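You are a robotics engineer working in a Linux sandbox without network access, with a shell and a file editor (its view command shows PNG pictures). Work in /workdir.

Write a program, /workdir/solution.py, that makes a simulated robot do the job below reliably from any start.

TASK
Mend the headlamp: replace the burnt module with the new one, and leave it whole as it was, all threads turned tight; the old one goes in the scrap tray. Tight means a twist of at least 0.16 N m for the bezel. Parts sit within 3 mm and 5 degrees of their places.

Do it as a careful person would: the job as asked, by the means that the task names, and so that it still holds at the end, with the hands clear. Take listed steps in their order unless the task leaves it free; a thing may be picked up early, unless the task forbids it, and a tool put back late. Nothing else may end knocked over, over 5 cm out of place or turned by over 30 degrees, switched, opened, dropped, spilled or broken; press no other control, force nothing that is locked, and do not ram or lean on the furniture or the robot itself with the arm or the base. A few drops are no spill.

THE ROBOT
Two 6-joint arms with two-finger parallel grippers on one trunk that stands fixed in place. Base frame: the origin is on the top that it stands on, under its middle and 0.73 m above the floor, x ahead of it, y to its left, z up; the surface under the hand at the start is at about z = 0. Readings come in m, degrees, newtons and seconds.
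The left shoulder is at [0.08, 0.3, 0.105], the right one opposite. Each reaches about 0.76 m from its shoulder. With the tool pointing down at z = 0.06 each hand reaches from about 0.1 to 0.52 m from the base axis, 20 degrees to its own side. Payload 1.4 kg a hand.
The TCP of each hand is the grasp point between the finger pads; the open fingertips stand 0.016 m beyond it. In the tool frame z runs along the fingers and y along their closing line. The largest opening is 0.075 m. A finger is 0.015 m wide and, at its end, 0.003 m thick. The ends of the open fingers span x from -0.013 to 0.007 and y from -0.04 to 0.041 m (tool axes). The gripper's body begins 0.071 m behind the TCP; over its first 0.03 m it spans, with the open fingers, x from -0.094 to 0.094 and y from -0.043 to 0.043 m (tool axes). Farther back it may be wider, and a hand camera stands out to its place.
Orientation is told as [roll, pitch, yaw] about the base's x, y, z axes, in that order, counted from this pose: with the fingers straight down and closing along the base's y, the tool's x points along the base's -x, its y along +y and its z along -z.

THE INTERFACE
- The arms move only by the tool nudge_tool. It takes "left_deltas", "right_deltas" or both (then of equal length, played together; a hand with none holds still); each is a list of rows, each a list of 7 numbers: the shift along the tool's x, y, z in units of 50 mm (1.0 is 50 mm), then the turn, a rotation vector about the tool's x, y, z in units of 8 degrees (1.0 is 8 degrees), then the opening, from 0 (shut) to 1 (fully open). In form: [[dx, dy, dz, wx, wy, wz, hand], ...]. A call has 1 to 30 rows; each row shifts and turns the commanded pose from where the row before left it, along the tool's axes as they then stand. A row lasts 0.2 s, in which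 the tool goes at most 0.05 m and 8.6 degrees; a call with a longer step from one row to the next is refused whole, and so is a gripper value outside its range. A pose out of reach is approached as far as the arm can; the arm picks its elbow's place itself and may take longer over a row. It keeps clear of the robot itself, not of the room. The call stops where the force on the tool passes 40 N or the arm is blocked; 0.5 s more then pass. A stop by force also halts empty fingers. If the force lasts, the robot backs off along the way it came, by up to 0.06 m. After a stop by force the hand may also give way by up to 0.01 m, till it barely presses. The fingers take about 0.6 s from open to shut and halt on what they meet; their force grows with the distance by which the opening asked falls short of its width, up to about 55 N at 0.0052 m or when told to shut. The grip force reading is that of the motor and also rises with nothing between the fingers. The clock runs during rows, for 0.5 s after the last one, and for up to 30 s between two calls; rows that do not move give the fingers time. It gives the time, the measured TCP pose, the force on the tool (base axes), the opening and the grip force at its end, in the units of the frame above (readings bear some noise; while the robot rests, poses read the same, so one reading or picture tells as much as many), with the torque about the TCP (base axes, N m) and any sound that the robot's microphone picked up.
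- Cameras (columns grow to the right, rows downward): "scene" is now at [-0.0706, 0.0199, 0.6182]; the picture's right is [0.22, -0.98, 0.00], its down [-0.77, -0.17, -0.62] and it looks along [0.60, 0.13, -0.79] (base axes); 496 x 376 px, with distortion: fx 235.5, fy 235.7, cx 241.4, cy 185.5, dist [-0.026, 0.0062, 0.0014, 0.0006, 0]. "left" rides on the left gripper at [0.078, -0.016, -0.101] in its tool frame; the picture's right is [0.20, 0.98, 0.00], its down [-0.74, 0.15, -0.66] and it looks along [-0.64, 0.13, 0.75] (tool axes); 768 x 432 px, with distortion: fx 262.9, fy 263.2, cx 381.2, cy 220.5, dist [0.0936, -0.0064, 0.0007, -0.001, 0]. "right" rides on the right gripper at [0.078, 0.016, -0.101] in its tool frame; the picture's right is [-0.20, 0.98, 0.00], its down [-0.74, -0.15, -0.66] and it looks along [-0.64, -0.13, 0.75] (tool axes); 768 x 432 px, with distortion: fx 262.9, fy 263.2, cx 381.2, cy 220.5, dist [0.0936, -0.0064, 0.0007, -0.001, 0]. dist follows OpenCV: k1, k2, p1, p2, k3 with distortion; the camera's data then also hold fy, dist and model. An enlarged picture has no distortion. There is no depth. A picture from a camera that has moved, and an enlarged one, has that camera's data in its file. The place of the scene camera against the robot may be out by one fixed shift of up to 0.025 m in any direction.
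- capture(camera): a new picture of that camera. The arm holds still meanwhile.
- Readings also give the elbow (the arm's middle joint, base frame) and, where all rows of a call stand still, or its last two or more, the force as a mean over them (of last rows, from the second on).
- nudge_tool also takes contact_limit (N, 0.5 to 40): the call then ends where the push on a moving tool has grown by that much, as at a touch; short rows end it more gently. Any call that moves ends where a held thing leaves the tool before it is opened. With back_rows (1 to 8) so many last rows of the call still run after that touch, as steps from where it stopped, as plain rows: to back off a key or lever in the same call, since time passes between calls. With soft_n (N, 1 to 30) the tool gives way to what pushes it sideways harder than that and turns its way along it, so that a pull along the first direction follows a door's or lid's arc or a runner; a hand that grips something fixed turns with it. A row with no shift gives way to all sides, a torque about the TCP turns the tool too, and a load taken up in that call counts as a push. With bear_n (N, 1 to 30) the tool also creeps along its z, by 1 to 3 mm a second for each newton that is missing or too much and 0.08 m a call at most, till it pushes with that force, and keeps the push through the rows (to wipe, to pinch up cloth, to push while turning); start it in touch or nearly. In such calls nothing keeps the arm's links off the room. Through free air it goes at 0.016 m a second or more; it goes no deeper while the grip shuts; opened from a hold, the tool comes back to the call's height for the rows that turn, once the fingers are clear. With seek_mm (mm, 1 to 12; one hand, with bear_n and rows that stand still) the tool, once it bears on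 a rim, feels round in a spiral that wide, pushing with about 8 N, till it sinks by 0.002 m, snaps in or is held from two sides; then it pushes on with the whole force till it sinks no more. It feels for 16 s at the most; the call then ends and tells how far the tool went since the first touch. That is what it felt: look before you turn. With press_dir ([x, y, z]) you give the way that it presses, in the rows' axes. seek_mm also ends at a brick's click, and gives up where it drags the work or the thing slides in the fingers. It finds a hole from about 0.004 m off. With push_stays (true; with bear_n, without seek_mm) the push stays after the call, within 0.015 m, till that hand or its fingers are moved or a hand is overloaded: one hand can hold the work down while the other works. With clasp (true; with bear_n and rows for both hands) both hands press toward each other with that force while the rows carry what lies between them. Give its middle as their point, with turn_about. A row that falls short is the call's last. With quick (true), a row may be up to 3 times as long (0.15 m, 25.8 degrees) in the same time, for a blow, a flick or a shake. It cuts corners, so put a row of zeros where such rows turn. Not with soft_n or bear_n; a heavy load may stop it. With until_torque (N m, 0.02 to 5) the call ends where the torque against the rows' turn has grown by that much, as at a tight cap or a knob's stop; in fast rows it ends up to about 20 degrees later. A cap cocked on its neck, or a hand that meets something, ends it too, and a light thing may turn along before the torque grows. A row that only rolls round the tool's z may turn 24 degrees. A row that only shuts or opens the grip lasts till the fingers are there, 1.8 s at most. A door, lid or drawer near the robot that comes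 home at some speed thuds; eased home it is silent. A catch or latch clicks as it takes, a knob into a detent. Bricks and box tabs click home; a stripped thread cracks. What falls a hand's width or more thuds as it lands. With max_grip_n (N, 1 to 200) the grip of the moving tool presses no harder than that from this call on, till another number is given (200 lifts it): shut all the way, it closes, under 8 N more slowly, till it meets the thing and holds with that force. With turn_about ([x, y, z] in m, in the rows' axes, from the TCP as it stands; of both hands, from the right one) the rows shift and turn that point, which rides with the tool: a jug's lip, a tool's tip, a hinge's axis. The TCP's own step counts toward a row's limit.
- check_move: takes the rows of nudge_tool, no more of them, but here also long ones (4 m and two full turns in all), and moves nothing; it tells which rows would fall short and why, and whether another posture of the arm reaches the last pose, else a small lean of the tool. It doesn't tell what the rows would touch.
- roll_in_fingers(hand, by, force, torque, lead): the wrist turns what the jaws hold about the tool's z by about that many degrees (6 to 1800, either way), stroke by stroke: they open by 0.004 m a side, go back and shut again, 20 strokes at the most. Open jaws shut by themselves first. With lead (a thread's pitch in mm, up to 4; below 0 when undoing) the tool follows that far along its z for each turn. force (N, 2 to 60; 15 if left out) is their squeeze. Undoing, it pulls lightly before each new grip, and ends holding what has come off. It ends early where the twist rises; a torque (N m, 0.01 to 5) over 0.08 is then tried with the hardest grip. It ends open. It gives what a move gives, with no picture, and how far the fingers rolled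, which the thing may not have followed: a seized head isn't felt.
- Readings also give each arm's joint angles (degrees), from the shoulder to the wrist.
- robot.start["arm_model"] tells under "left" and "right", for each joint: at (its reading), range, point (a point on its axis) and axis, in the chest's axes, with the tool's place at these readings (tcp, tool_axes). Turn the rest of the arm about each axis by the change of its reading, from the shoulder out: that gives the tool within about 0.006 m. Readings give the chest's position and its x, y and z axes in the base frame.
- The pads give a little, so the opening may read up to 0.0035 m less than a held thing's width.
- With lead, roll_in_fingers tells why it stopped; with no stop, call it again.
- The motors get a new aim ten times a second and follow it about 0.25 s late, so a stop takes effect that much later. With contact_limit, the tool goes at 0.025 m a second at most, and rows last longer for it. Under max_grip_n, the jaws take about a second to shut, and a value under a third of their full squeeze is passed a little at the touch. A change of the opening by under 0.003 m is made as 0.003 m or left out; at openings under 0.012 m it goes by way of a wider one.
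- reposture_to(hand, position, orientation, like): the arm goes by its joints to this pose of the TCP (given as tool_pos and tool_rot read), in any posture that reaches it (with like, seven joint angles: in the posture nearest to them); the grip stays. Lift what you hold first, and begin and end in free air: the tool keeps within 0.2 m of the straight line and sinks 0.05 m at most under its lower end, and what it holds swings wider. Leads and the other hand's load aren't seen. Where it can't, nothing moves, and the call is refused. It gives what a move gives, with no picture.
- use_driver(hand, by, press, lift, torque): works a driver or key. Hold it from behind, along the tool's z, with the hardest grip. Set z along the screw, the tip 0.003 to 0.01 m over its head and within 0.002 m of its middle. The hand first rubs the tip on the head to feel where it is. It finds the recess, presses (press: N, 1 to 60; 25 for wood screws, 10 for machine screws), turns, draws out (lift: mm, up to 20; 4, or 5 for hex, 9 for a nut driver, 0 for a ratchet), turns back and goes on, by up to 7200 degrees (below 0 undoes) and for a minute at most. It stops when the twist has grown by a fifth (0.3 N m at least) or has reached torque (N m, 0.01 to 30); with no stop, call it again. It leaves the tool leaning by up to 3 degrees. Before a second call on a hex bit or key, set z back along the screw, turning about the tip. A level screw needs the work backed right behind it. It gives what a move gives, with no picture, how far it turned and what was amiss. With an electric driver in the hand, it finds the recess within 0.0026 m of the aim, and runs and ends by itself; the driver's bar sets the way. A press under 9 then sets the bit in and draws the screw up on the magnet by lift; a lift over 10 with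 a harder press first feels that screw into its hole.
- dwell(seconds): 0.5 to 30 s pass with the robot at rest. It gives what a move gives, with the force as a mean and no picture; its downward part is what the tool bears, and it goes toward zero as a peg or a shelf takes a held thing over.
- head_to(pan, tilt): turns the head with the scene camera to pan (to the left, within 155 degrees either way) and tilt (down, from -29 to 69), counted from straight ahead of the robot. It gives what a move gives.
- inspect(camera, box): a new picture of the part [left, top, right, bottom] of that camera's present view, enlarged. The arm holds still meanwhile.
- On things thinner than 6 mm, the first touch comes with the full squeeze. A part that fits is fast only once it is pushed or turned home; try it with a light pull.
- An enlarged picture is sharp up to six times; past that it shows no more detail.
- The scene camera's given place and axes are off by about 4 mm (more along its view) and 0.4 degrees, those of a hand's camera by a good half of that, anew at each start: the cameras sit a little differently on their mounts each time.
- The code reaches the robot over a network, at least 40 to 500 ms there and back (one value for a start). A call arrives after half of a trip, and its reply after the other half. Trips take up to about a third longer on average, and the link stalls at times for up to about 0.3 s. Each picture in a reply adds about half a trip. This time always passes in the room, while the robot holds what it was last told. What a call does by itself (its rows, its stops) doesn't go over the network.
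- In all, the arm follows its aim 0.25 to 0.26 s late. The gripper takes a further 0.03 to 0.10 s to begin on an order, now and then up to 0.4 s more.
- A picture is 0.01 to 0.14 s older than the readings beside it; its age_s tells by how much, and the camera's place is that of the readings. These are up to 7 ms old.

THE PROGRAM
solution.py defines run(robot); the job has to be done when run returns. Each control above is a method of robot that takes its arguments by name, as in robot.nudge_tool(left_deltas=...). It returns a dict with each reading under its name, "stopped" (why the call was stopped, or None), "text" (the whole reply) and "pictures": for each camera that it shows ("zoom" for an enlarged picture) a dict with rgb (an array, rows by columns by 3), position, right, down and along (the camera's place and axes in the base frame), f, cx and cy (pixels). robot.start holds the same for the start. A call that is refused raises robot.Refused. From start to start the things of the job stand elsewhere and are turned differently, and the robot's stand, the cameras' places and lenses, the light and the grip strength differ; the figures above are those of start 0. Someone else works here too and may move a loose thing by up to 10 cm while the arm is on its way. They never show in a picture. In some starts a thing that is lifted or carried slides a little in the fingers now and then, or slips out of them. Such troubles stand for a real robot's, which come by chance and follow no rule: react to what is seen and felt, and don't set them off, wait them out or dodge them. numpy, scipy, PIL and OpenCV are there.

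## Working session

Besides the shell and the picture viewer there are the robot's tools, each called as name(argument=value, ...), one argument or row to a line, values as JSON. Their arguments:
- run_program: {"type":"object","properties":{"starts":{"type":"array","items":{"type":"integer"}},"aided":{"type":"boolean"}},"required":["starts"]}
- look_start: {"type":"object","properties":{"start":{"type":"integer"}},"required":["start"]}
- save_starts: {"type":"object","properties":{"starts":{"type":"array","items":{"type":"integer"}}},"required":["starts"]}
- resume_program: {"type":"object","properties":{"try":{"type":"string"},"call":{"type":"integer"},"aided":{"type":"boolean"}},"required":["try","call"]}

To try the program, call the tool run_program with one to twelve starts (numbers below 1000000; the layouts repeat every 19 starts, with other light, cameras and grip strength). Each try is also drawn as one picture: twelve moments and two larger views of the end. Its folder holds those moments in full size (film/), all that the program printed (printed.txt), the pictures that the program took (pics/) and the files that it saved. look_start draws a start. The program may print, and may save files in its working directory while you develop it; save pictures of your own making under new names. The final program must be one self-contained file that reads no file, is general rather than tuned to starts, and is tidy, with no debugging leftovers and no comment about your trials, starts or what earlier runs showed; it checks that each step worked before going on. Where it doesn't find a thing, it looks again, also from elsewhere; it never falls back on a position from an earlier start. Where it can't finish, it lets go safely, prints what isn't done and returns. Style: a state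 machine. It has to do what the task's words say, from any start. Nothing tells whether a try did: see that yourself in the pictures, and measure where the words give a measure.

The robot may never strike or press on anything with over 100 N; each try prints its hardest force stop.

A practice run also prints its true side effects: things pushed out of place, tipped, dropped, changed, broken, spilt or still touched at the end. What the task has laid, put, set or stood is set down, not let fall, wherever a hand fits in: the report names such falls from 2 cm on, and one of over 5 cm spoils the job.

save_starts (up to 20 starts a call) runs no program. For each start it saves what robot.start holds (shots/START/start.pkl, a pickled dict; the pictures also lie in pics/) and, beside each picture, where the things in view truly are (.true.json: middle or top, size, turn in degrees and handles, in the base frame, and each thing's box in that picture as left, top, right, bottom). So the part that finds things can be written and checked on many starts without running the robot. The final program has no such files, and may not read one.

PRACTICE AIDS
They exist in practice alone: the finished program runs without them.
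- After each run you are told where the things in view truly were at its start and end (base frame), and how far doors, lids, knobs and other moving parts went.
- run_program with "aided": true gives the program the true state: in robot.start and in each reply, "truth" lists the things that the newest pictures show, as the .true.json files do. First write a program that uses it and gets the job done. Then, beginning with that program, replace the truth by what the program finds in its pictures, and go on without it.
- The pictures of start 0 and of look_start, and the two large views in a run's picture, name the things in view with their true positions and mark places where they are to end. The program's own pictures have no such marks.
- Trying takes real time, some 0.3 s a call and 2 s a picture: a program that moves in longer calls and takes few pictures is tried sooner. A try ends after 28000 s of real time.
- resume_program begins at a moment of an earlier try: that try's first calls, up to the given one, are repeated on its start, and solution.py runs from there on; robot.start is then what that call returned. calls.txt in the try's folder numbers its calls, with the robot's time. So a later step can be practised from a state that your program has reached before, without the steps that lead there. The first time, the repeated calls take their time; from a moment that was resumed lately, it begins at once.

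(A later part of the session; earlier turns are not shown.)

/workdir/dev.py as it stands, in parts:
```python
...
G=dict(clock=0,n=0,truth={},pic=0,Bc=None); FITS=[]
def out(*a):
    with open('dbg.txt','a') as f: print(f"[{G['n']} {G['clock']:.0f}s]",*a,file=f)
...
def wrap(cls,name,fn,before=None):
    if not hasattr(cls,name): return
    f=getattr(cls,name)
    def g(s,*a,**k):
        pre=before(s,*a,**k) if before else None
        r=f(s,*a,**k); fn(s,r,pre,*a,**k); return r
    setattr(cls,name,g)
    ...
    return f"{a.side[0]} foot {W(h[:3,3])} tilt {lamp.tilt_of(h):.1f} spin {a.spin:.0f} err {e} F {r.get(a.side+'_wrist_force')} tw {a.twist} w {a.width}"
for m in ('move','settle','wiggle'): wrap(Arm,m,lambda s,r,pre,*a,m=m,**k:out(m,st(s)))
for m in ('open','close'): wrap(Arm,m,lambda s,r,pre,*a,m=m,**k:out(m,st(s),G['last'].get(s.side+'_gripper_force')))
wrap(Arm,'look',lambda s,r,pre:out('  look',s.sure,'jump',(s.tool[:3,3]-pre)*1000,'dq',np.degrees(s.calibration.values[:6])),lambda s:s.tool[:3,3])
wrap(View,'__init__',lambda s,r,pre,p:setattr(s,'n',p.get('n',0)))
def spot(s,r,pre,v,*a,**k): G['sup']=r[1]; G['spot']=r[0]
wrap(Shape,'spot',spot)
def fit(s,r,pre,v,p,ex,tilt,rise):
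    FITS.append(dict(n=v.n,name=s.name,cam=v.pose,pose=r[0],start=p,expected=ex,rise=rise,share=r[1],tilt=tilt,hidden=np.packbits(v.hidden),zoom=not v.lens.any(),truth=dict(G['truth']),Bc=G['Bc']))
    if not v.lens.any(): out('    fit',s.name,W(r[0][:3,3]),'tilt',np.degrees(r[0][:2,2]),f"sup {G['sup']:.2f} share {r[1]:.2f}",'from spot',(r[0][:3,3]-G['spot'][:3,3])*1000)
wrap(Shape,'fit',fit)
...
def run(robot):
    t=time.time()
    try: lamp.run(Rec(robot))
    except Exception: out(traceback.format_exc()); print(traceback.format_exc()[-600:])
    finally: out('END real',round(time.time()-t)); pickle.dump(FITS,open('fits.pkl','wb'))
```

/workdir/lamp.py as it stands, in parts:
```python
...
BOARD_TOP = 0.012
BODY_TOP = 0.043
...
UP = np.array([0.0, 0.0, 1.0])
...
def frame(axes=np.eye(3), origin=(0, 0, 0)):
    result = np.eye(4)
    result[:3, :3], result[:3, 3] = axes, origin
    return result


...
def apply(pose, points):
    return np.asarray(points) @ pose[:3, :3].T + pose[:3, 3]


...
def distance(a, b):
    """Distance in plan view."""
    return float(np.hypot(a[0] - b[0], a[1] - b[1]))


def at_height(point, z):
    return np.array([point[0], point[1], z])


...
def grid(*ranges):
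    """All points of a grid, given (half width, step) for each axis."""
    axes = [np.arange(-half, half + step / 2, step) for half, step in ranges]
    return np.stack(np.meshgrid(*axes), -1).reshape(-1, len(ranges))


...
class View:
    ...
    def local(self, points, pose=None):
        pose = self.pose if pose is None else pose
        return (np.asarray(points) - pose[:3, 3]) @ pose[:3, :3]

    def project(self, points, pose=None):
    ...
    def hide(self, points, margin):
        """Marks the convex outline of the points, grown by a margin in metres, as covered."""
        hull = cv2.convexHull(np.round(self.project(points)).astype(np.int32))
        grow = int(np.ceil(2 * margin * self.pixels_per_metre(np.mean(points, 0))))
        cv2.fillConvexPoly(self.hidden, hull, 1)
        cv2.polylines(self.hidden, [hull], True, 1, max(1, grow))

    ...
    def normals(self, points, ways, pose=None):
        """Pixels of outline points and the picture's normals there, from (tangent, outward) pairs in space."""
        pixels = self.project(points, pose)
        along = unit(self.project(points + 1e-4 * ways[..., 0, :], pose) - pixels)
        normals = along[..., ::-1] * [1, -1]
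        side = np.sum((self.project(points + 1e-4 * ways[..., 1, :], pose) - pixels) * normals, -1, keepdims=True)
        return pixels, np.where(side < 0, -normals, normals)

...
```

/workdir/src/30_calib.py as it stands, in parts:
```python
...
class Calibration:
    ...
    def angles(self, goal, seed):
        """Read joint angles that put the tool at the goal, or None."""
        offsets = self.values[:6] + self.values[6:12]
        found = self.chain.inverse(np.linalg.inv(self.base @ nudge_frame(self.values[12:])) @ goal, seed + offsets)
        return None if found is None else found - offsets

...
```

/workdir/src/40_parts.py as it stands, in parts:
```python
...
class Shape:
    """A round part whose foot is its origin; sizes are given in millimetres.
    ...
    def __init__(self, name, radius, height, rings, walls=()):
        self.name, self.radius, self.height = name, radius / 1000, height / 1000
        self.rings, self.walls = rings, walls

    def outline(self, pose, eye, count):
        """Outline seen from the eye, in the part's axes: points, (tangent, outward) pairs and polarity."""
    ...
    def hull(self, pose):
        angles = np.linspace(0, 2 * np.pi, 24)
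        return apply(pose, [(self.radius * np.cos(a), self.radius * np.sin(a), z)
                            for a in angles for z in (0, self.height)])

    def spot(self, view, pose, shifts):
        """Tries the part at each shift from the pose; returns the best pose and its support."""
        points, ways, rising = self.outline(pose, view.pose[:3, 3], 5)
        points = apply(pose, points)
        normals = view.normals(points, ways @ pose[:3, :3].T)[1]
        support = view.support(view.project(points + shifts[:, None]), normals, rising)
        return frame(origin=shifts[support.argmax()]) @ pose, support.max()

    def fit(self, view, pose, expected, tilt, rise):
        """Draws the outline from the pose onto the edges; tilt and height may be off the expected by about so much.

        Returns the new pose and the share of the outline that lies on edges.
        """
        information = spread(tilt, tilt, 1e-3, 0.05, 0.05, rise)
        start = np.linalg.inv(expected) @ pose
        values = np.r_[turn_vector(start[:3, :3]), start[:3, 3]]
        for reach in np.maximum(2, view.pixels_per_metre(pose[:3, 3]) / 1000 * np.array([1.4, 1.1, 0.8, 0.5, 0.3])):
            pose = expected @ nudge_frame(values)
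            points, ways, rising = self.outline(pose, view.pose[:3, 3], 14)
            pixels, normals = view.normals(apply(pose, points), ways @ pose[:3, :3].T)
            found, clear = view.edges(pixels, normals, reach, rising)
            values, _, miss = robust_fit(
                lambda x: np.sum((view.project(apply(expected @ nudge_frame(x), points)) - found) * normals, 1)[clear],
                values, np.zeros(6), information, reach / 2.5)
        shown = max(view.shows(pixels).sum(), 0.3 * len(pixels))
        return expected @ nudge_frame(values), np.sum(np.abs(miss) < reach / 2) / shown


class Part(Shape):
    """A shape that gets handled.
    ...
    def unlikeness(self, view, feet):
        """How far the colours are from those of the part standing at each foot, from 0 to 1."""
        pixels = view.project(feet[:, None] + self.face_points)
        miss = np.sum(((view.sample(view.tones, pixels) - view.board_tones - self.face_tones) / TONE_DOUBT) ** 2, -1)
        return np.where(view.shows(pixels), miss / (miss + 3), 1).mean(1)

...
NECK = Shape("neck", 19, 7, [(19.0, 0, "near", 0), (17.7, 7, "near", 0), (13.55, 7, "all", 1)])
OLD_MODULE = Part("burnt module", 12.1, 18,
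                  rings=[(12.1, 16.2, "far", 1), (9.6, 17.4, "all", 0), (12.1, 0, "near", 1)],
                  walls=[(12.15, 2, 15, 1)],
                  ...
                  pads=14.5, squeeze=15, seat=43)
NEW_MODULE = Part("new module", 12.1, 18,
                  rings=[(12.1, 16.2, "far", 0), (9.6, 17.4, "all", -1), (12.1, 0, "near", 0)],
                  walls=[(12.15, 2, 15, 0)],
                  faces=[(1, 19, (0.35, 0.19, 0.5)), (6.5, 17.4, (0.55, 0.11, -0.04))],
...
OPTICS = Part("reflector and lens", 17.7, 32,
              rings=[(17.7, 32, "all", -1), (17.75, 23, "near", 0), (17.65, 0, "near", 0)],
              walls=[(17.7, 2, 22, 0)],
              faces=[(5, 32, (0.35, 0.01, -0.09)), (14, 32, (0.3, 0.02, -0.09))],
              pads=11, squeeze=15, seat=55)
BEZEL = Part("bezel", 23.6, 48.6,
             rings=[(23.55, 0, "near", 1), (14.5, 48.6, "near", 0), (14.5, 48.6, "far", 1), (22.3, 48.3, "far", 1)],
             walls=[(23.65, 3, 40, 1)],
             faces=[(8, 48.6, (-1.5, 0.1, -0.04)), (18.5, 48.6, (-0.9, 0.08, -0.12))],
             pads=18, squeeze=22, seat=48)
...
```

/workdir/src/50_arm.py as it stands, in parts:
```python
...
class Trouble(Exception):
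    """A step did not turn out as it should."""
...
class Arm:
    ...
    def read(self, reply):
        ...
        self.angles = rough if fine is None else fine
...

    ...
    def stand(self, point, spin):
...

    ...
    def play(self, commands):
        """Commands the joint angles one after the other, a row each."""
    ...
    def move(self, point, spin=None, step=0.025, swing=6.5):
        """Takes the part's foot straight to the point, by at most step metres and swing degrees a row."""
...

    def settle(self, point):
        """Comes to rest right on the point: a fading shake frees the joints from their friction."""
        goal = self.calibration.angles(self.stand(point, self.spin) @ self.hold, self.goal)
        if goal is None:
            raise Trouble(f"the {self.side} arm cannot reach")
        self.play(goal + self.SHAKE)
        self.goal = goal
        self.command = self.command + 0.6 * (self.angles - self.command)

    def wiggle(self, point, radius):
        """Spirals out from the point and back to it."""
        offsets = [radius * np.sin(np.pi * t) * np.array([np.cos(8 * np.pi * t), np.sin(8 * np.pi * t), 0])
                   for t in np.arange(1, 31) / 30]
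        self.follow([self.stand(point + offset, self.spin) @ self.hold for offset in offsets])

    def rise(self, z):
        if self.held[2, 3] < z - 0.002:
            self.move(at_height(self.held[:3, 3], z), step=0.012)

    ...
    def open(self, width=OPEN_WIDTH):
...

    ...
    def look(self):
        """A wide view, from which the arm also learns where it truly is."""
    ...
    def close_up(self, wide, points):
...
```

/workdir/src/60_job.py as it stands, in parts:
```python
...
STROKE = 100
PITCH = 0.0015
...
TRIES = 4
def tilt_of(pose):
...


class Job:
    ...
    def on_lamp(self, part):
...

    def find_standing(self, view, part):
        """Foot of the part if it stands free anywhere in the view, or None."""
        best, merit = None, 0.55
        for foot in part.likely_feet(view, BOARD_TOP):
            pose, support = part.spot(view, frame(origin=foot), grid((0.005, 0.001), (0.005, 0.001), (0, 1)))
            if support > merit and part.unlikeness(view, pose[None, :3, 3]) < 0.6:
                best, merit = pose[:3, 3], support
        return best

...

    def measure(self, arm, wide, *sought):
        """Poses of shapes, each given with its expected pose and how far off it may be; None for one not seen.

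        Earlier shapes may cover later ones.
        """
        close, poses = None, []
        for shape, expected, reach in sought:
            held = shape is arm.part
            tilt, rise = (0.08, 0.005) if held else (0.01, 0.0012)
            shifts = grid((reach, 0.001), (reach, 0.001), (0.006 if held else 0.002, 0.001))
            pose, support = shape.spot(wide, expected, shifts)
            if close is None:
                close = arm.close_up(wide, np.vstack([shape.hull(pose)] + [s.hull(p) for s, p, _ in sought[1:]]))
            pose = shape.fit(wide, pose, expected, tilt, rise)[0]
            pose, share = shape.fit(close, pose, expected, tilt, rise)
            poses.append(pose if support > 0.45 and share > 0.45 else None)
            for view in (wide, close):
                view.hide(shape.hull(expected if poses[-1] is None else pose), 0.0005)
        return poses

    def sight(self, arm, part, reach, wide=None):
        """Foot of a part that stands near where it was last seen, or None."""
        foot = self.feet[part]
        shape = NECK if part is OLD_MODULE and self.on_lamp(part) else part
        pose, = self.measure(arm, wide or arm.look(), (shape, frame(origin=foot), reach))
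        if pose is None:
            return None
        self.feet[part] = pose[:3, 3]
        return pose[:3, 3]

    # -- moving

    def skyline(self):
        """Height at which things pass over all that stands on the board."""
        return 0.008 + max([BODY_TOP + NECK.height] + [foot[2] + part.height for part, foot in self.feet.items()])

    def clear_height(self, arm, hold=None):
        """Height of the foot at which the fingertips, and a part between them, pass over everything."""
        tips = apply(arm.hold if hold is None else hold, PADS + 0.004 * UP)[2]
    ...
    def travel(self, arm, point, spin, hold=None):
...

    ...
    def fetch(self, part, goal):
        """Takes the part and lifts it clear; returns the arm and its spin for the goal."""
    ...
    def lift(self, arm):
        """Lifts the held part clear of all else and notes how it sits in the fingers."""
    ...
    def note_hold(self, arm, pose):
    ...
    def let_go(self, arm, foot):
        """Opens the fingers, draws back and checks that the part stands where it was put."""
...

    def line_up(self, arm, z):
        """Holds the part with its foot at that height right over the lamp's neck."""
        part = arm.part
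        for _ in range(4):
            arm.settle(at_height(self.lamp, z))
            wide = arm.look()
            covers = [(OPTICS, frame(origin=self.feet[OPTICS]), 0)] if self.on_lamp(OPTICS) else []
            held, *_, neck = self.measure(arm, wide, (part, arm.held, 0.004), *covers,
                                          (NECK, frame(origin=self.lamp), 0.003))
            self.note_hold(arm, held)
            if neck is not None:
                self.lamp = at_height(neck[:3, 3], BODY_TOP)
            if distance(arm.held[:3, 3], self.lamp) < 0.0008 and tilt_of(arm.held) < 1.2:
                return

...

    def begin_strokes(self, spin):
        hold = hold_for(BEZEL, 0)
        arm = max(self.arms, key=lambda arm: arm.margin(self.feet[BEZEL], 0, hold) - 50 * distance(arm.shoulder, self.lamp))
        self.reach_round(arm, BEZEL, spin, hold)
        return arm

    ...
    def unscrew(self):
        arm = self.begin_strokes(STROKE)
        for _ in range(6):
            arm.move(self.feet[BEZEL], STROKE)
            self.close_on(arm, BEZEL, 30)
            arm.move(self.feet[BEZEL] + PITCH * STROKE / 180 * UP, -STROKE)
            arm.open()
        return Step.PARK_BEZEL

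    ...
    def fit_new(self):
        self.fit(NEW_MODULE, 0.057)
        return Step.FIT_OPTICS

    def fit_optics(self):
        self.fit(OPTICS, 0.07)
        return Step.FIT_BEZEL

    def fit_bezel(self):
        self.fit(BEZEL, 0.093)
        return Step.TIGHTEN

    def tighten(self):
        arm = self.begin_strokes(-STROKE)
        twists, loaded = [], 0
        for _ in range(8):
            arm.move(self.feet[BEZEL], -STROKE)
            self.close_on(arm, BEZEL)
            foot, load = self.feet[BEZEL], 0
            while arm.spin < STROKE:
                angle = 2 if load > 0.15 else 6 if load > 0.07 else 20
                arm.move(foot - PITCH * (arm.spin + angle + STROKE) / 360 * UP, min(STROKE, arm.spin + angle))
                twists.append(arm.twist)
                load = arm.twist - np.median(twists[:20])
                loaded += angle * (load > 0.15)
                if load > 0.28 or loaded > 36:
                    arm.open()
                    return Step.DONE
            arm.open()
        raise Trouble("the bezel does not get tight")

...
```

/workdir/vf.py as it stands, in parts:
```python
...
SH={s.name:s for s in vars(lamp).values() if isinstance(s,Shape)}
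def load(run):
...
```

```bash
cd /workdir; python3 - <<'E'
s=open('src/40_parts.py').read()
i=s.index('    def spot('); j=s.index('    def fit(')
s=s[:i]+'''    def spot(self, view, pose, shifts):
        """Tries the part at each shift from the pose; returns up to three distinct poses with their support."""
        points, ways, rising = self.outline(pose, view.pose[:3, 3], 5)
        points = apply(pose, points)
        pixels = view.project(points + shifts[:, None])
        support = view.support(pixels, view.normals(points, ways @ pose[:3, :3].T)[1], rising)
        middles, floor, best = pixels.mean(1), max(0.4, 0.8 * support.max()), []
        while len(best) < 3 and support.max() > floor:
            best.append((frame(origin=shifts[support.argmax()]) @ pose, support.max()))
            support[np.linalg.norm(middles - middles[support.argmax()], axis=1) < 3] = 0
        return best

'''+s[j:]
s=s.replace('''OLD_MODULE = Part("burnt module", 12.1, 18,
                  rings=[(12.1, 16.2, "far", 1), (9.6, 17.4, "all", 0), (12.1, 0, "near", 1)],''','''STACK = Shape("neck and reflector", 19, 44,
              [(19.0, 0, "near", 0), (17.7, 7, "near", 0), (17.65, 12, "near", 0), (17.7, 44, "all", -1)])
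OLD_MODULE = Part("burnt module", 12.2, 18,
                  rings=[(12.15, 16.3, "far", 1), (12.15, 16.3, "near", -1), (9.7, 17.4, "all", 0), (12.15, 0, "near", 1)],''')
s=s.replace('''NEW_MODULE = Part("new module", 12.1, 18,
                  rings=[(12.1, 16.2, "far", 0), (9.6, 17.4, "all", -1), (12.1, 0, "near", 0)],
                  walls=[(12.15, 2, 15, 0)],''','''NEW_MODULE = Part("new module", 12.2, 18,
                  rings=[(12.15, 16.3, "far", 0), (9.7, 17.4, "all", -1), (12.2, 0, "near", 0)],
                  walls=[(12.2, 2, 15, 0)],''')
s=s.replace('rings=[(23.55, 0, "near", 1), (14.5, 48.6, "near", 0), (14.5, 48.6, "far", 1), (22.3, 48.3, "far", 1)]','rings=[(23.6, 0, "near", 1), (14.55, 48.6, "near", 0), (14.55, 48.6, "far", 1), (22.25, 48.4, "far", 1)]')
open('src/40_parts.py','w').write(s)

s=open('src/30_calib.py').read()
s=s.rstrip()+'''

    def learn_height(self, angles, point, z, doubt):
        """Takes in that a point, given in tool axes, truly lies at the height z."""
        def height(values):
            return apply(self.tool(angles, values), point)[2]

        slope = np.array([(height(self.values + 1e-6 * e) - height(self.values)) / 1e-6 for e in np.eye(18)])
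        gain = self.covariance @ slope / (slope @ self.covariance @ slope + doubt ** 2)
        self.values = self.values + gain * (z - height(self.values))
        self.covariance = self.covariance - np.outer(gain, slope @ self.covariance)


'''
open('src/30_calib.py','w').write(s)

s=open('src/50_arm.py').read()
s=s.replace("self.command + 0.6 *","self.command + 0.4 *")
i=s.index('    def wiggle'); j=s.index('    def rise'); s=s[:i]+s[j:]
s=s.rstrip()+'''

    def measure(self, wide, *sought):
        """Poses of shapes, each given with its expected pose and how far off it may be; None for one not seen.

        Earlier shapes may cover later ones. Those that stand at a known height refine the calibration.
        """
        tool, close, poses = self.tool, None, []
        for shape, expected, reach in sought:
            held = shape is self.part
            tilt, rise = (0.08, 0.005) if held else (0.01, 0.002)
            spots = shape.spot(wide, expected, grid((reach, 0.001), (reach, 0.001), (0.006 if held else 0.003, 0.001)))
            if spots and close is None:
                close = self.close_up(wide, np.vstack([shape.hull(spots[0][0])] + [s.hull(p) for s, p, _ in sought[1:]]))
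            fits = [shape.fit(close, shape.fit(wide, pose, expected, tilt, rise)[0], expected, tilt, rise)
                    for pose, _ in spots]
            pose, share = max(fits, key=lambda fit: fit[1], default=(None, 0))
            poses.append(np.linalg.inv(tool) @ pose if share > shape.enough else None)
            if share > 0.7 and not held and expected[2, 3] in (BOARD_TOP, BODY_TOP):
                doubt = 0.025 * np.sum(wide.local(pose[:3, 3]) ** 2)
                self.calibration.learn_height(self.angles, poses[-1][:3, 3], expected[2, 3], doubt)
            for view in filter(None, (wide, close)):
                view.hide(shape.hull(expected if poses[-1] is None else pose), 0.0005)
        return [None if pose is None else self.tool @ pose for pose in poses]


'''
open('src/50_arm.py','w').write(s)
s=open('src/40_parts.py').read()
s=s.replace("self.rings, self.walls = rings, walls","self.rings, self.walls = rings, walls\n        self.enough = 0.55")
open('src/40_parts.py','w').write(s)

s=open('src/60_job.py').read()
i=s.index('    def measure('); j=s.index('    # -- moving')
s=s[:i]+'''    def sight(self, arm, part, reach, wide=None):
        """Foot of a part that stands near where it was last seen, or None."""
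        foot = self.feet[part]
        shape = NECK if part is OLD_MODULE and self.on_lamp(part) else part
        pose, = arm.measure(wide or arm.look(), (shape, frame(origin=foot), reach))
        if pose is None:
            return None
        self.feet[part] = pose[:3, 3] if part is BEZEL and self.on_lamp(part) else at_height(pose[:3, 3], foot[2])
        return pose[:3, 3]

'''+s[j:]
s=s.replace("self.measure(arm, ","arm.measure(")
s=s.replace('''            pose, support = part.spot(view, frame(origin=foot), grid((0.005, 0.001), (0.005, 0.001), (0, 1)))
            if support > merit and part.unlikeness(view, pose[None, :3, 3]) < 0.6:
                best, merit = pose[:3, 3], support
''','''            for pose, support in part.spot(view, frame(origin=foot), grid((0.005, 0.001), (0.005, 0.001), (0, 1))):
                if support > merit and part.unlikeness(view, pose[None, :3, 3]) < 0.6:
                    best, merit = at_height(pose[:3, 3], BOARD_TOP), support
''')
i=s.index('    def line_up('); j=s.index('    def begin_strokes')
s=s[:i]+'''    def line_up(self, arm, z, slack):
        """Holds the part with its foot at that height right over the lamp's neck."""
        target = STACK if self.on_lamp(OPTICS) else NECK
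        for _ in range(5):
            arm.settle(at_height(self.lamp, z))
            held, neck = arm.measure(arm.look(), (arm.part, arm.held, 0.004), (target, frame(origin=self.lamp), 0.005))
            self.note_hold(arm, held)
            if neck is not None:
                self.lamp = at_height(neck[:3, 3], BODY_TOP)
            if distance(arm.held[:3, 3], self.lamp) < slack and tilt_of(arm.held) < 1.2:
                return

    def seated(self, arm):
        self.note_hold(arm, arm.measure(arm.look(), (arm.part, arm.held, 0.004))[0])
        return arm.held[2, 3] < arm.part.seat + 0.001

    def fit(self, part, hover, slack):
        """Brings the part to the lamp and lowers it from the hover height onto its seat."""
        arm, spin = self.fetch(part, at_height(self.lamp, part.seat))
        self.lift(arm)
        self.travel(arm, self.lamp, spin)
        for _ in range(TRIES):
            arm.move(at_height(self.lamp, hover), step=0.005)
            self.line_up(arm, hover, slack)
            pressed = at_height(self.lamp, part.seat - 0.002)
            arm.move(pressed, step=0.003)
            if self.seated(arm):
                break
            arm.shake(pressed)
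            if self.seated(arm):
                break
        else:
            raise Trouble(f"the {part.name} does not go onto its seat")
        foot = self.let_go(arm, at_height(self.lamp, part.seat))
        if foot is None or foot[2] > part.seat + 0.0015:
            raise Trouble(f"the {part.name} does not sit right")

'''+s[j:]
s=s.replace("NEW_MODULE, 0.057)","NEW_MODULE, 0.057, 0.0015)").replace("OPTICS, 0.07)","OPTICS, 0.07, 0.001)").replace("BEZEL, 0.093)","BEZEL, 0.093, 0.001)")
s=s.replace("arm.move(self.feet[BEZEL] + PITCH * STROKE / 180 * UP, -STROKE)","arm.move(self.feet[BEZEL], -STROKE)")
open('src/60_job.py','w').write(s)

s=open('src/50_arm.py').read()
i=s.index('    def settle'); j=s.index('    def rise')
s=s[:i]+'''    def shake(self, point):
        """Comes to rest on the point with a fading shake, which frees the joints from their friction."""
        goal = self.calibration.angles(self.stand(point, self.spin) @ self.hold, self.goal)
        if goal is None:
            raise Trouble(f"the {self.side} arm cannot reach")
        self.play(goal + self.SHAKE)
        self.goal = goal

    def settle(self, point):
        """Comes to rest on a point in free air; what it misses by shows how far the command has crept."""
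        self.shake(point)
        self.command = self.command + 0.4 * (self.angles - self.command)

'''+s[j:]
open('src/50_arm.py','w').write(s)

s=open('dev.py').read()
s=s.replace("('move','settle','wiggle')","('move','shake')")
s=s.replace("def spot(s,r,pre,v,*a,**k): G['sup']=r[1]; G['spot']=r[0]","def spot(s,r,pre,v,*a,**k): G['sup']=[round(float(x[1]),2) for x in r]; r or out('    nospot',s.name)")
s=s.replace('''f"sup {G['sup']:.2f} share {r[1]:.2f}",'from spot',(r[0][:3,3]-G['spot'][:3,3])*1000)''','''f"sup {G['sup']} share {r[1]:.2f}")''')
s=s.replace("wrap(View,'__init__'","wrap(Arm,'shake',lambda s,r,pre,*a:SH.append((G['n'],s.side,s.part is not None,s.goal,s.angles,s.command)))\nwrap(View,'__init__'").replace("FITS=[]","FITS=[]; SH=[]").replace("pickle.dump(FITS,open('fits.pkl','wb'))","pickle.dump(FITS,open('fits.pkl','wb')); pickle.dump(SH,open('shakes.pkl','wb'))")
open('dev.py','w').write(s)
E
python3 build.py; python3 - <<'E'
from vf import *
files=load('020_start6'); Fs=pickle.load(open('runs/020_start6/fits.pkl','rb'))
def F(n,name): return [f for f in Fs if f['n']==n and f['name']==name][0]
for n,name,sh in ((252,'reflector and lens',STACK),(255,'reflector and lens',STACK),(271,'reflector and lens',STACK),(153,'burnt module',OLD_MODULE),(159,'burnt module',OLD_MODULE),(165,'burnt module',OLD_MODULE)):
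    w,z=F(n,name),F(n+1,name); ex=w['expected'].copy(); held=w['tilt']>.05
    if sh is STACK: ex[2,3]=.043
    W,Z=view(files,w),view(files,z); tilt,rise=(.08,.005) if held else (.01,.002)
    for p,s in sh.spot(W,ex,grid((.005,.001),(.005,.001),(.006 if held else .003,.001))):
        p,s2=sh.fit(Z,sh.fit(W,p,ex,tilt,rise)[0],ex,tilt,rise); print(n,(p[:3,3]+w['Bc'])*1000,np.degrees(p[:2,2]),round(s,2),round(s2,2),(ex[:3,3]+w['Bc'])*1000)
E
```

```text
252 [320.69 -51.52  43.59] [-0.    0.07] 0.8 0.55 [319.55 -49.68  43.  ]
252 [319.89 -49.14  43.03] [-0.02  0.03] 0.71 0.36 [319.55 -49.68  43.  ]
252 [317.1  -52.08  42.95] [0.03 0.03] 0.7 0.28 [319.55 -49.68  43.  ]
255 [319.96 -50.94  42.98] [-0.21  0.01] 0.77 0.7 [319.55 -49.68  43.  ]
255 [314.85 -48.2   43.81] [ 0.06 -0.07] 0.74 0.5 [319.55 -49.68  43.  ]
255 [319.96 -50.94  42.97] [-0.21  0.01] 0.74 0.7 [319.55 -49.68  43.  ]
271 [319.76 -50.45  43.  ] [-0.18 -0.07] 0.78 0.62 [319.55 -49.68  43.  ]
271 [314.97 -47.93  43.01] [0.06 0.04] 0.77 0.43 [319.55 -49.68  43.  ]
271 [318.56 -48.55  43.13] [-0.01  0.  ] 0.77 0.41 [319.55 -49.68  43.  ]
153 [314.07 -53.08  72.74] [-1.5   0.28] 0.5 0.74 [316.55 -52.3   67.38]
153 [313.6  -53.88  69.52] [-1.01 -1.45] 0.45 0.46 [316.55 -52.3   67.38]
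153 [313.3  -53.82  68.6 ] [-1.4   0.74] 0.44 0.35 [316.55 -52.3   67.38]
159 [419.03 138.46  28.24] [-0.07 -2.05] 0.66 0.69 [417.56 137.87  24.92]
159 [418.68 138.47  28.44] [-1.05  4.5 ] 0.62 0.57 [417.56 137.87  24.92]
159 [419.   138.47  28.3 ] [-0.1  -2.07] 0.57 0.68 [417.56 137.87  24.92]
165 [423.04 132.2   16.39] [-0.25 -0.34] 0.72 0.87 [417.1  134.65  16.  ]
165 [423.04 132.2   16.39] [-0.25 -0.34] 0.61 0.87 [417.1  134.65  16.  ]
```

```bash
cd /workdir; ls; wc -l src/*.py lamp.py
```

```text
__pycache__
an1.py
bfit.py
build.py
bundle.py
col.py
dev.py
ds.py
ds6.pkl
fing.py
fing2.py
fing3.py
fing4.py
fingers.pkl
green.py
kin.py
lamp.py
lst.py
mont.py
pics
replay1.py
runs
scene.pkl
shots
shw.py
solution.py
src
start0
t_arm.py
t_b.py
t_b2.py
t_cal.py
t_col.py
t_face.py
t_part.py
t_reach.py
vf.py
x2.py
xlib.py
    26 src/00_head.py
   114 src/10_geometry.py
   165 src/20_view.py
   103 src/30_calib.py
   157 src/40_parts.py
   197 src/50_arm.py
   365 src/60_job.py
  1127 lamp.py
  2254 total
```

```bash
cd /workdir; cat src/00_head.py src/10_geometry.py src/20_view.py
```

```text
from enum import Enum, auto
from functools import cached_property

import cv2
import numpy as np
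from scipy.spatial.transform import Rotation

EDGE_FLOOR = 0.035
BOARD_HALF = np.array([0.1605, 0.2405])
BOARD_TOP = 0.012
BODY_TOP = 0.043
TRAY_FLOOR = 0.016
TRAY_SIDES = np.array([0.07, 0.09])
TONE_DOUBT = np.array([0.3, 0.12, 0.15])
OPEN_WIDTH = 0.075
PADS = np.array([0.002, 0.0, 0.012])

# Outlines of the right hand's fingers as its camera sees them, in tool axes with the jaws shut:
# inner root, inner knee, both corners of the tip, outer knee, shoulder. The left hand is the mirror image.
FINGERS = 1e-3 * np.array([
    [[-28.59, 1.65, -22.35], [-0.98, 3.23, 7.0], [5.53, 1.23, 11.63],
     [8.13, -0.83, 12.81], [7.78, -5.96, -14.21], [5.63, -22.85, -47.76]],
    [[-42.54, 0.95, -37.97], [-5.23, -1.75, 0.31], [6.96, -1.06, 10.66],
     [7.78, 1.64, 12.92], [8.34, 6.42, -15.46], [8.45, 23.71, -57.22]]])


# ---------------------------------------------------------------- geometry

UP = np.array([0.0, 0.0, 1.0])
FINGERS_DOWN = np.diag([-1.0, 1.0, -1.0])


def turn(vector):
    """Rotation matrix of a rotation vector."""
    return cv2.Rodrigues(np.asarray(vector, float))[0]


def turn_vector(matrix):
    return Rotation.from_matrix(matrix).as_rotvec()


def frame(axes=np.eye(3), origin=(0, 0, 0)):
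    result = np.eye(4)
    result[:3, :3], result[:3, 3] = axes, origin
    return result


def nudge_frame(six):
    """Frame for three small turns and three shifts."""
    return frame(turn(six[:3]), six[3:6])


def apply(pose, points):
    return np.asarray(points) @ pose[:3, :3].T + pose[:3, 3]


def unit(vectors):
    vectors = np.asarray(vectors, float)
    return vectors / (np.linalg.norm(vectors, axis=-1, keepdims=True) + 1e-12)


def square_up(axes):
    left, _, right = np.linalg.svd(axes)
    return left @ right


def distance(a, b):
    """Distance in plan view."""
    return float(np.hypot(a[0] - b[0], a[1] - b[1]))


def at_height(point, z):
    return np.array([point[0], point[1], z])


class Chain:
    """Kinematics of one arm in the base frame; angles in radians."""

    def __init__(self, start, side):
        model = start["arm_model"][side]
        self.joints = joints = [i for i, axis in enumerate(model["axis"]) if np.any(axis)]
        chest = frame(square_up(np.transpose(start["chest axes"])), start["chest position"])
        self.home = np.radians(model["at"])[joints]
        self.limits = np.radians(model["range"])[joints]
        self.points = apply(chest, np.array(model["point"])[joints])
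        self.axes = unit(np.array(model["axis"])[joints]) @ chest[:3, :3].T
        self.tool = chest @ frame(square_up(np.transpose(model["tool_axes"])), model["tcp"])

    def walk(self, angles):
        pose, points, axes = np.eye(4), [], []
        for point, axis, angle in zip(self.points, self.axes, angles - self.home):
            points.append(apply(pose, point))
            axes.append(pose[:3, :3] @ axis)
            spin = turn(axis * angle)
            pose = pose @ frame(spin, point - spin @ point)
        return pose @ self.tool, np.array(points), np.array(axes)

    def forward(self, angles):
        return self.walk(angles)[0]

    def inverse(self, goal, angles):
        """Joint angles near the given ones that reach the goal, or None."""
        angles = np.array(angles)
        for _ in range(40):
            pose, points, axes = self.walk(angles)
            miss = np.r_[goal[:3, 3] - pose[:3, 3], 0.2 * turn_vector(goal[:3, :3] @ pose[:3, :3].T)]
            if np.abs(miss).max() < 2e-6:
                return angles
            slope = np.vstack([np.cross(axes, pose[:3, 3] - points).T, 0.2 * axes.T])
            step = np.linalg.solve(slope.T @ slope + 1e-6 * np.eye(6), slope.T @ miss)
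            angles += step / max(1.0, np.abs(step).max() / 0.3)
        return None


def robust_fit(misses, start, mean, information, scale, rounds=3):
    """Gauss-Newton fit of pixel misses with a Gaussian prior; misses far over scale count little.

    Returns the parameters, their information matrix and the misses left.
    """
    values = np.array(start, float)
    for _ in range(rounds):
        miss = misses(values)
        slope = np.stack([(misses(values + 1e-6 * e) - miss) / 1e-6 for e in np.eye(len(values))], 1)
        weight = 1 / (2 * scale * (1 + (miss / scale) ** 2)) ** 2
        total = information + (slope.T * weight) @ slope
        values -= np.linalg.solve(total, slope.T @ (weight * miss) + information @ (values - mean))
    return values, total, misses(values)


def grid(*ranges):
    """All points of a grid, given (half width, step) for each axis."""
    axes = [np.arange(-half, half + step / 2, step) for half, step in ranges]
    return np.stack(np.meshgrid(*axes), -1).reshape(-1, len(ranges))


def spread(*sigmas):
    """Information matrix of independent errors."""
    return np.diag(1 / np.hstack(sigmas).astype(float) ** 2)


# ---------------------------------------------------------------- pictures

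class View:
    """A picture with its lens and its pose (camera to world)."""

    def __init__(self, picture):
        self.rgb = np.asarray(picture["rgb"], np.float32)
        self.height, self.width = self.rgb.shape[:2]
        self.focal = np.array([picture["f"], picture.get("fy", picture["f"])])
        self.centre = np.array([picture["cx"], picture["cy"]])
        self.lens = np.array(picture.get("dist", np.zeros(5)), float)
        axes = np.stack([picture["right"], picture["down"], picture["along"]], 1)
        self.told = frame(square_up(axes), picture["position"])
        self.pose = self.told
        self.hidden = np.zeros((self.height, self.width), np.uint8)

    def local(self, points, pose=None):
        pose = self.pose if pose is None else pose
        return (np.asarray(points) - pose[:3, 3]) @ pose[:3, :3]

    def project(self, points, pose=None):
        local = self.local(points, pose)
        flat = np.clip(local[..., :2] / np.maximum(local[..., 2:], 1e-3), -2.5, 2.5)
        x, y = flat[..., 0], flat[..., 1]
        k1, k2, p1, p2, k3 = self.lens
        r2 = np.minimum(x * x + y * y, 6.0)
        gain = 1 + r2 * (k1 + r2 * (k2 + r2 * k3))
        bent = np.stack([x * gain + 2 * p1 * x * y + p2 * (r2 + 2 * x * x),
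                         y * gain + 2 * p2 * x * y + p1 * (r2 + 2 * y * y)], -1)
        return bent * self.focal + self.centre

    def rays(self, pixels):
        """Directions of pixels in the camera's own axes."""
        flat = (np.reshape(pixels, (-1, 1, 2)) - self.centre) / self.focal
        flat = cv2.undistortPointsIter(flat, np.eye(3), self.lens, None, None, (cv2.TERM_CRITERIA_COUNT, 20, 0))
        return np.c_[flat[:, 0], np.ones(len(flat))]

    def on_plane(self, rays, z, pose=None):
        pose = self.pose if pose is None else pose
        rays = rays @ pose[:3, :3].T
        return pose[:3, 3] + rays * (z - pose[2, 3]) / np.minimum(rays[:, 2:], -1e-3)

    def pixels_per_metre(self, point):
        return self.focal[0] / max(self.local(point)[2], 0.02)

    def shows(self, pixels, margin=3):
        """Which pixels lie in the picture and are not known to be covered."""
        x, y = np.moveaxis(np.round(pixels).astype(int), -1, 0)
        inside = (x >= margin) & (x < self.width - margin) & (y >= margin) & (y < self.height - margin)
        return inside & (self.hidden[np.clip(y, 0, self.height - 1), np.clip(x, 0, self.width - 1)] == 0)

    def hide(self, points, margin):
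        """Marks the convex outline of the points, grown by a margin in metres, as covered."""
        hull = cv2.convexHull(np.round(self.project(points)).astype(np.int32))
        grow = int(np.ceil(2 * margin * self.pixels_per_metre(np.mean(points, 0))))
        cv2.fillConvexPoly(self.hidden, hull, 1)
        cv2.polylines(self.hidden, [hull], True, 1, max(1, grow))

    def box_round(self, points):
        """A box of the picture's own proportions round the points, for an enlarged picture."""
        pixels, size = self.project(points), np.array([self.width, self.height])
        half = size / 2 * np.clip(np.max((np.ptp(pixels, axis=0) + 12) / size), 1 / 6, 1)
        middle = np.clip((pixels.min(0) + pixels.max(0)) / 2, half, size - half)
        return np.r_[middle - half, middle + half].round().astype(int).tolist()

    @staticmethod
    def sample(image, pixels):
        flat = np.asarray(pixels, np.float32).reshape(-1, pixels.shape[-2], 2)
        parts = [cv2.remap(image, flat[i:i + 30000], None, cv2.INTER_LINEAR, borderMode=cv2.BORDER_REPLICATE)
                 for i in range(0, len(flat), 30000)]
        return np.concatenate(parts).reshape(*pixels.shape[:-1], -1)

    @cached_property
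    def tones(self):
        """Log brightness, redness and yellowness: edges in them outlast shadows."""
        red, green, blue = np.log(cv2.GaussianBlur(self.rgb, (0, 0), 0.8) + 20).transpose(2, 0, 1)
        return np.dstack([(red + 2 * green + blue) / 4, 1.5 * (red - green), green - blue])

    @cached_property
    def slopes(self):
        blurred = cv2.GaussianBlur(self.tones, (0, 0), 1.0)
        return [cv2.Sobel(blurred, cv2.CV_32F, dx, 1 - dx, scale=0.5) for dx in (1, 0)]

    @cached_property
    def board(self):
        """Mask of the green board."""
        green = cv2.GaussianBlur(self.tones[..., 2] - self.tones[..., 1], (0, 0), 1.5)
        mask = (green > np.percentile(green, 98) - 0.09).astype(np.uint8)
        _, labels, stats, _ = cv2.connectedComponentsWithStats(cv2.morphologyEx(mask, cv2.MORPH_OPEN, np.ones((3, 3))))
        large = stats[:, cv2.CC_STAT_AREA] > 0.002 * mask.size
        large[0] = False
        return large[labels]

    @cached_property
    def board_tones(self):
        return np.median(self.tones[self.board] if self.board.any() else self.tones.reshape(-1, 3), 0)

    @cached_property
    def rim(self):
        """Rays through the board's rim, and rays one pixel farther out."""
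        mask = self.board.astype(np.uint8)
        contours = cv2.findContours(mask, cv2.RETR_EXTERNAL, cv2.CHAIN_APPROX_NONE)[0]
        if not contours:
            return np.zeros((2, 0, 3))
        pixels = np.vstack([contour[::3, 0] for contour in contours]).astype(float)
        flat = (self.rays(pixels)[:, :2] * self.focal).astype(np.float32)
        hull = cv2.convexHull(flat)
        outermost = np.array([cv2.pointPolygonTest(hull, point, True) < 3.5 for point in flat.tolist()])
        pixels = pixels[outermost & self.shows(pixels, 6)]
        if len(pixels) < 10:
            return np.zeros((2, 0, 3))
        soft = cv2.GaussianBlur(mask.astype(np.float32), (0, 0), 3)
        slope = np.dstack([cv2.Sobel(soft, cv2.CV_32F, dx, 1 - dx) for dx in (1, 0)])
        normals = -unit(self.sample(slope, pixels))
        green = cv2.GaussianBlur(self.rgb @ np.float32([-0.015, 0.025, -0.01]), (0, 0), 0.8)
        pixels, clear = self.edges(pixels, normals, 3, -1, green)
        return np.array([self.rays(pixels), self.rays(pixels + normals)])[:, clear]

    def rim_misses(self, pose):
        """How many pixels each rim point lies outside the board as seen from the pose."""
        here, beyond = (np.max(np.abs(self.on_plane(rays, BOARD_TOP, pose)[:, :2]) - BOARD_HALF, 1)
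                        for rays in self.rim)
        return here / np.maximum(np.abs(beyond - here), 0.7 * (pose[2, 3] - BOARD_TOP) / self.focal[0])

    def normals(self, points, ways, pose=None):
        """Pixels of outline points and the picture's normals there, from (tangent, outward) pairs in space."""
        pixels = self.project(points, pose)
        along = unit(self.project(points + 1e-4 * ways[..., 0, :], pose) - pixels)
        normals = along[..., ::-1] * [1, -1]
        side = np.sum((self.project(points + 1e-4 * ways[..., 1, :], pose) - pixels) * normals, -1, keepdims=True)
        return pixels, np.where(side < 0, -normals, normals)

    def support(self, pixels, normals, rising):
        """How well candidate outlines (candidates x points x 2) lie on edges, from 0 to 1."""
        dx, dy = (self.sample(slope, pixels) for slope in self.slopes)
        across = dx * normals[..., :1] + dy * normals[..., 1:]
        along = dx * normals[..., 1:] - dy * normals[..., :1]
        strength = np.maximum(np.linalg.norm(across, axis=-1) - np.linalg.norm(along, axis=-1), 0)
        shown = self.shows(pixels)
        merit = shown * (across[..., 0] * rising >= 0) * strength / (strength + 2 * EDGE_FLOOR)
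        return merit.sum(-1) / np.maximum(shown.sum(-1), 0.5 * shown.shape[-1])

    def edges(self, pixels, normals, reach, rising, image=None):
        """Finds the edge across each normal; rising is +1, -1 or 0 for an outside brighter, darker or either.

        Returns the edge pixels and which of them are clear.
        """
        image = self.tones if image is None else image
        steps = np.arange(-reach - 1.5, reach + 1.6, 0.5)
        lines = pixels[:, None] + normals[:, None] * steps[:, None]
        beside = normals[:, None, ::-1] * [1, -1]
        profile = sum(self.sample(image, lines + k * beside) for k in (-1.5, 0, 1.5)) / 3
        change = profile[:, 4:] - profile[:, :-4]
        strength = np.linalg.norm(change, axis=2)
        steps = steps[3:-3]
        before, here, after = strength[:, :-2], strength[:, 1:-1], strength[:, 2:]
        peak = (here >= before) & (here > after) & (change[:, 1:-1, 0] * np.reshape(rising, (-1, 1)) >= 0)
        merit = peak * np.sqrt(here) * np.exp(-0.5 * (steps / (0.7 * reach)) ** 2)
        rows, best = np.arange(len(pixels)), merit.argmax(1)
        a, b, c = before[rows, best], here[rows, best], after[rows, best]
        offset = steps[best] + 0.25 * np.clip((a - c) / (a - 2 * b + c - 1e-9), -1, 1)
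        clear = peak[rows, best] & (b > EDGE_FLOOR) & self.shows(pixels)
        return pixels + normals * offset[:, None], clear
```

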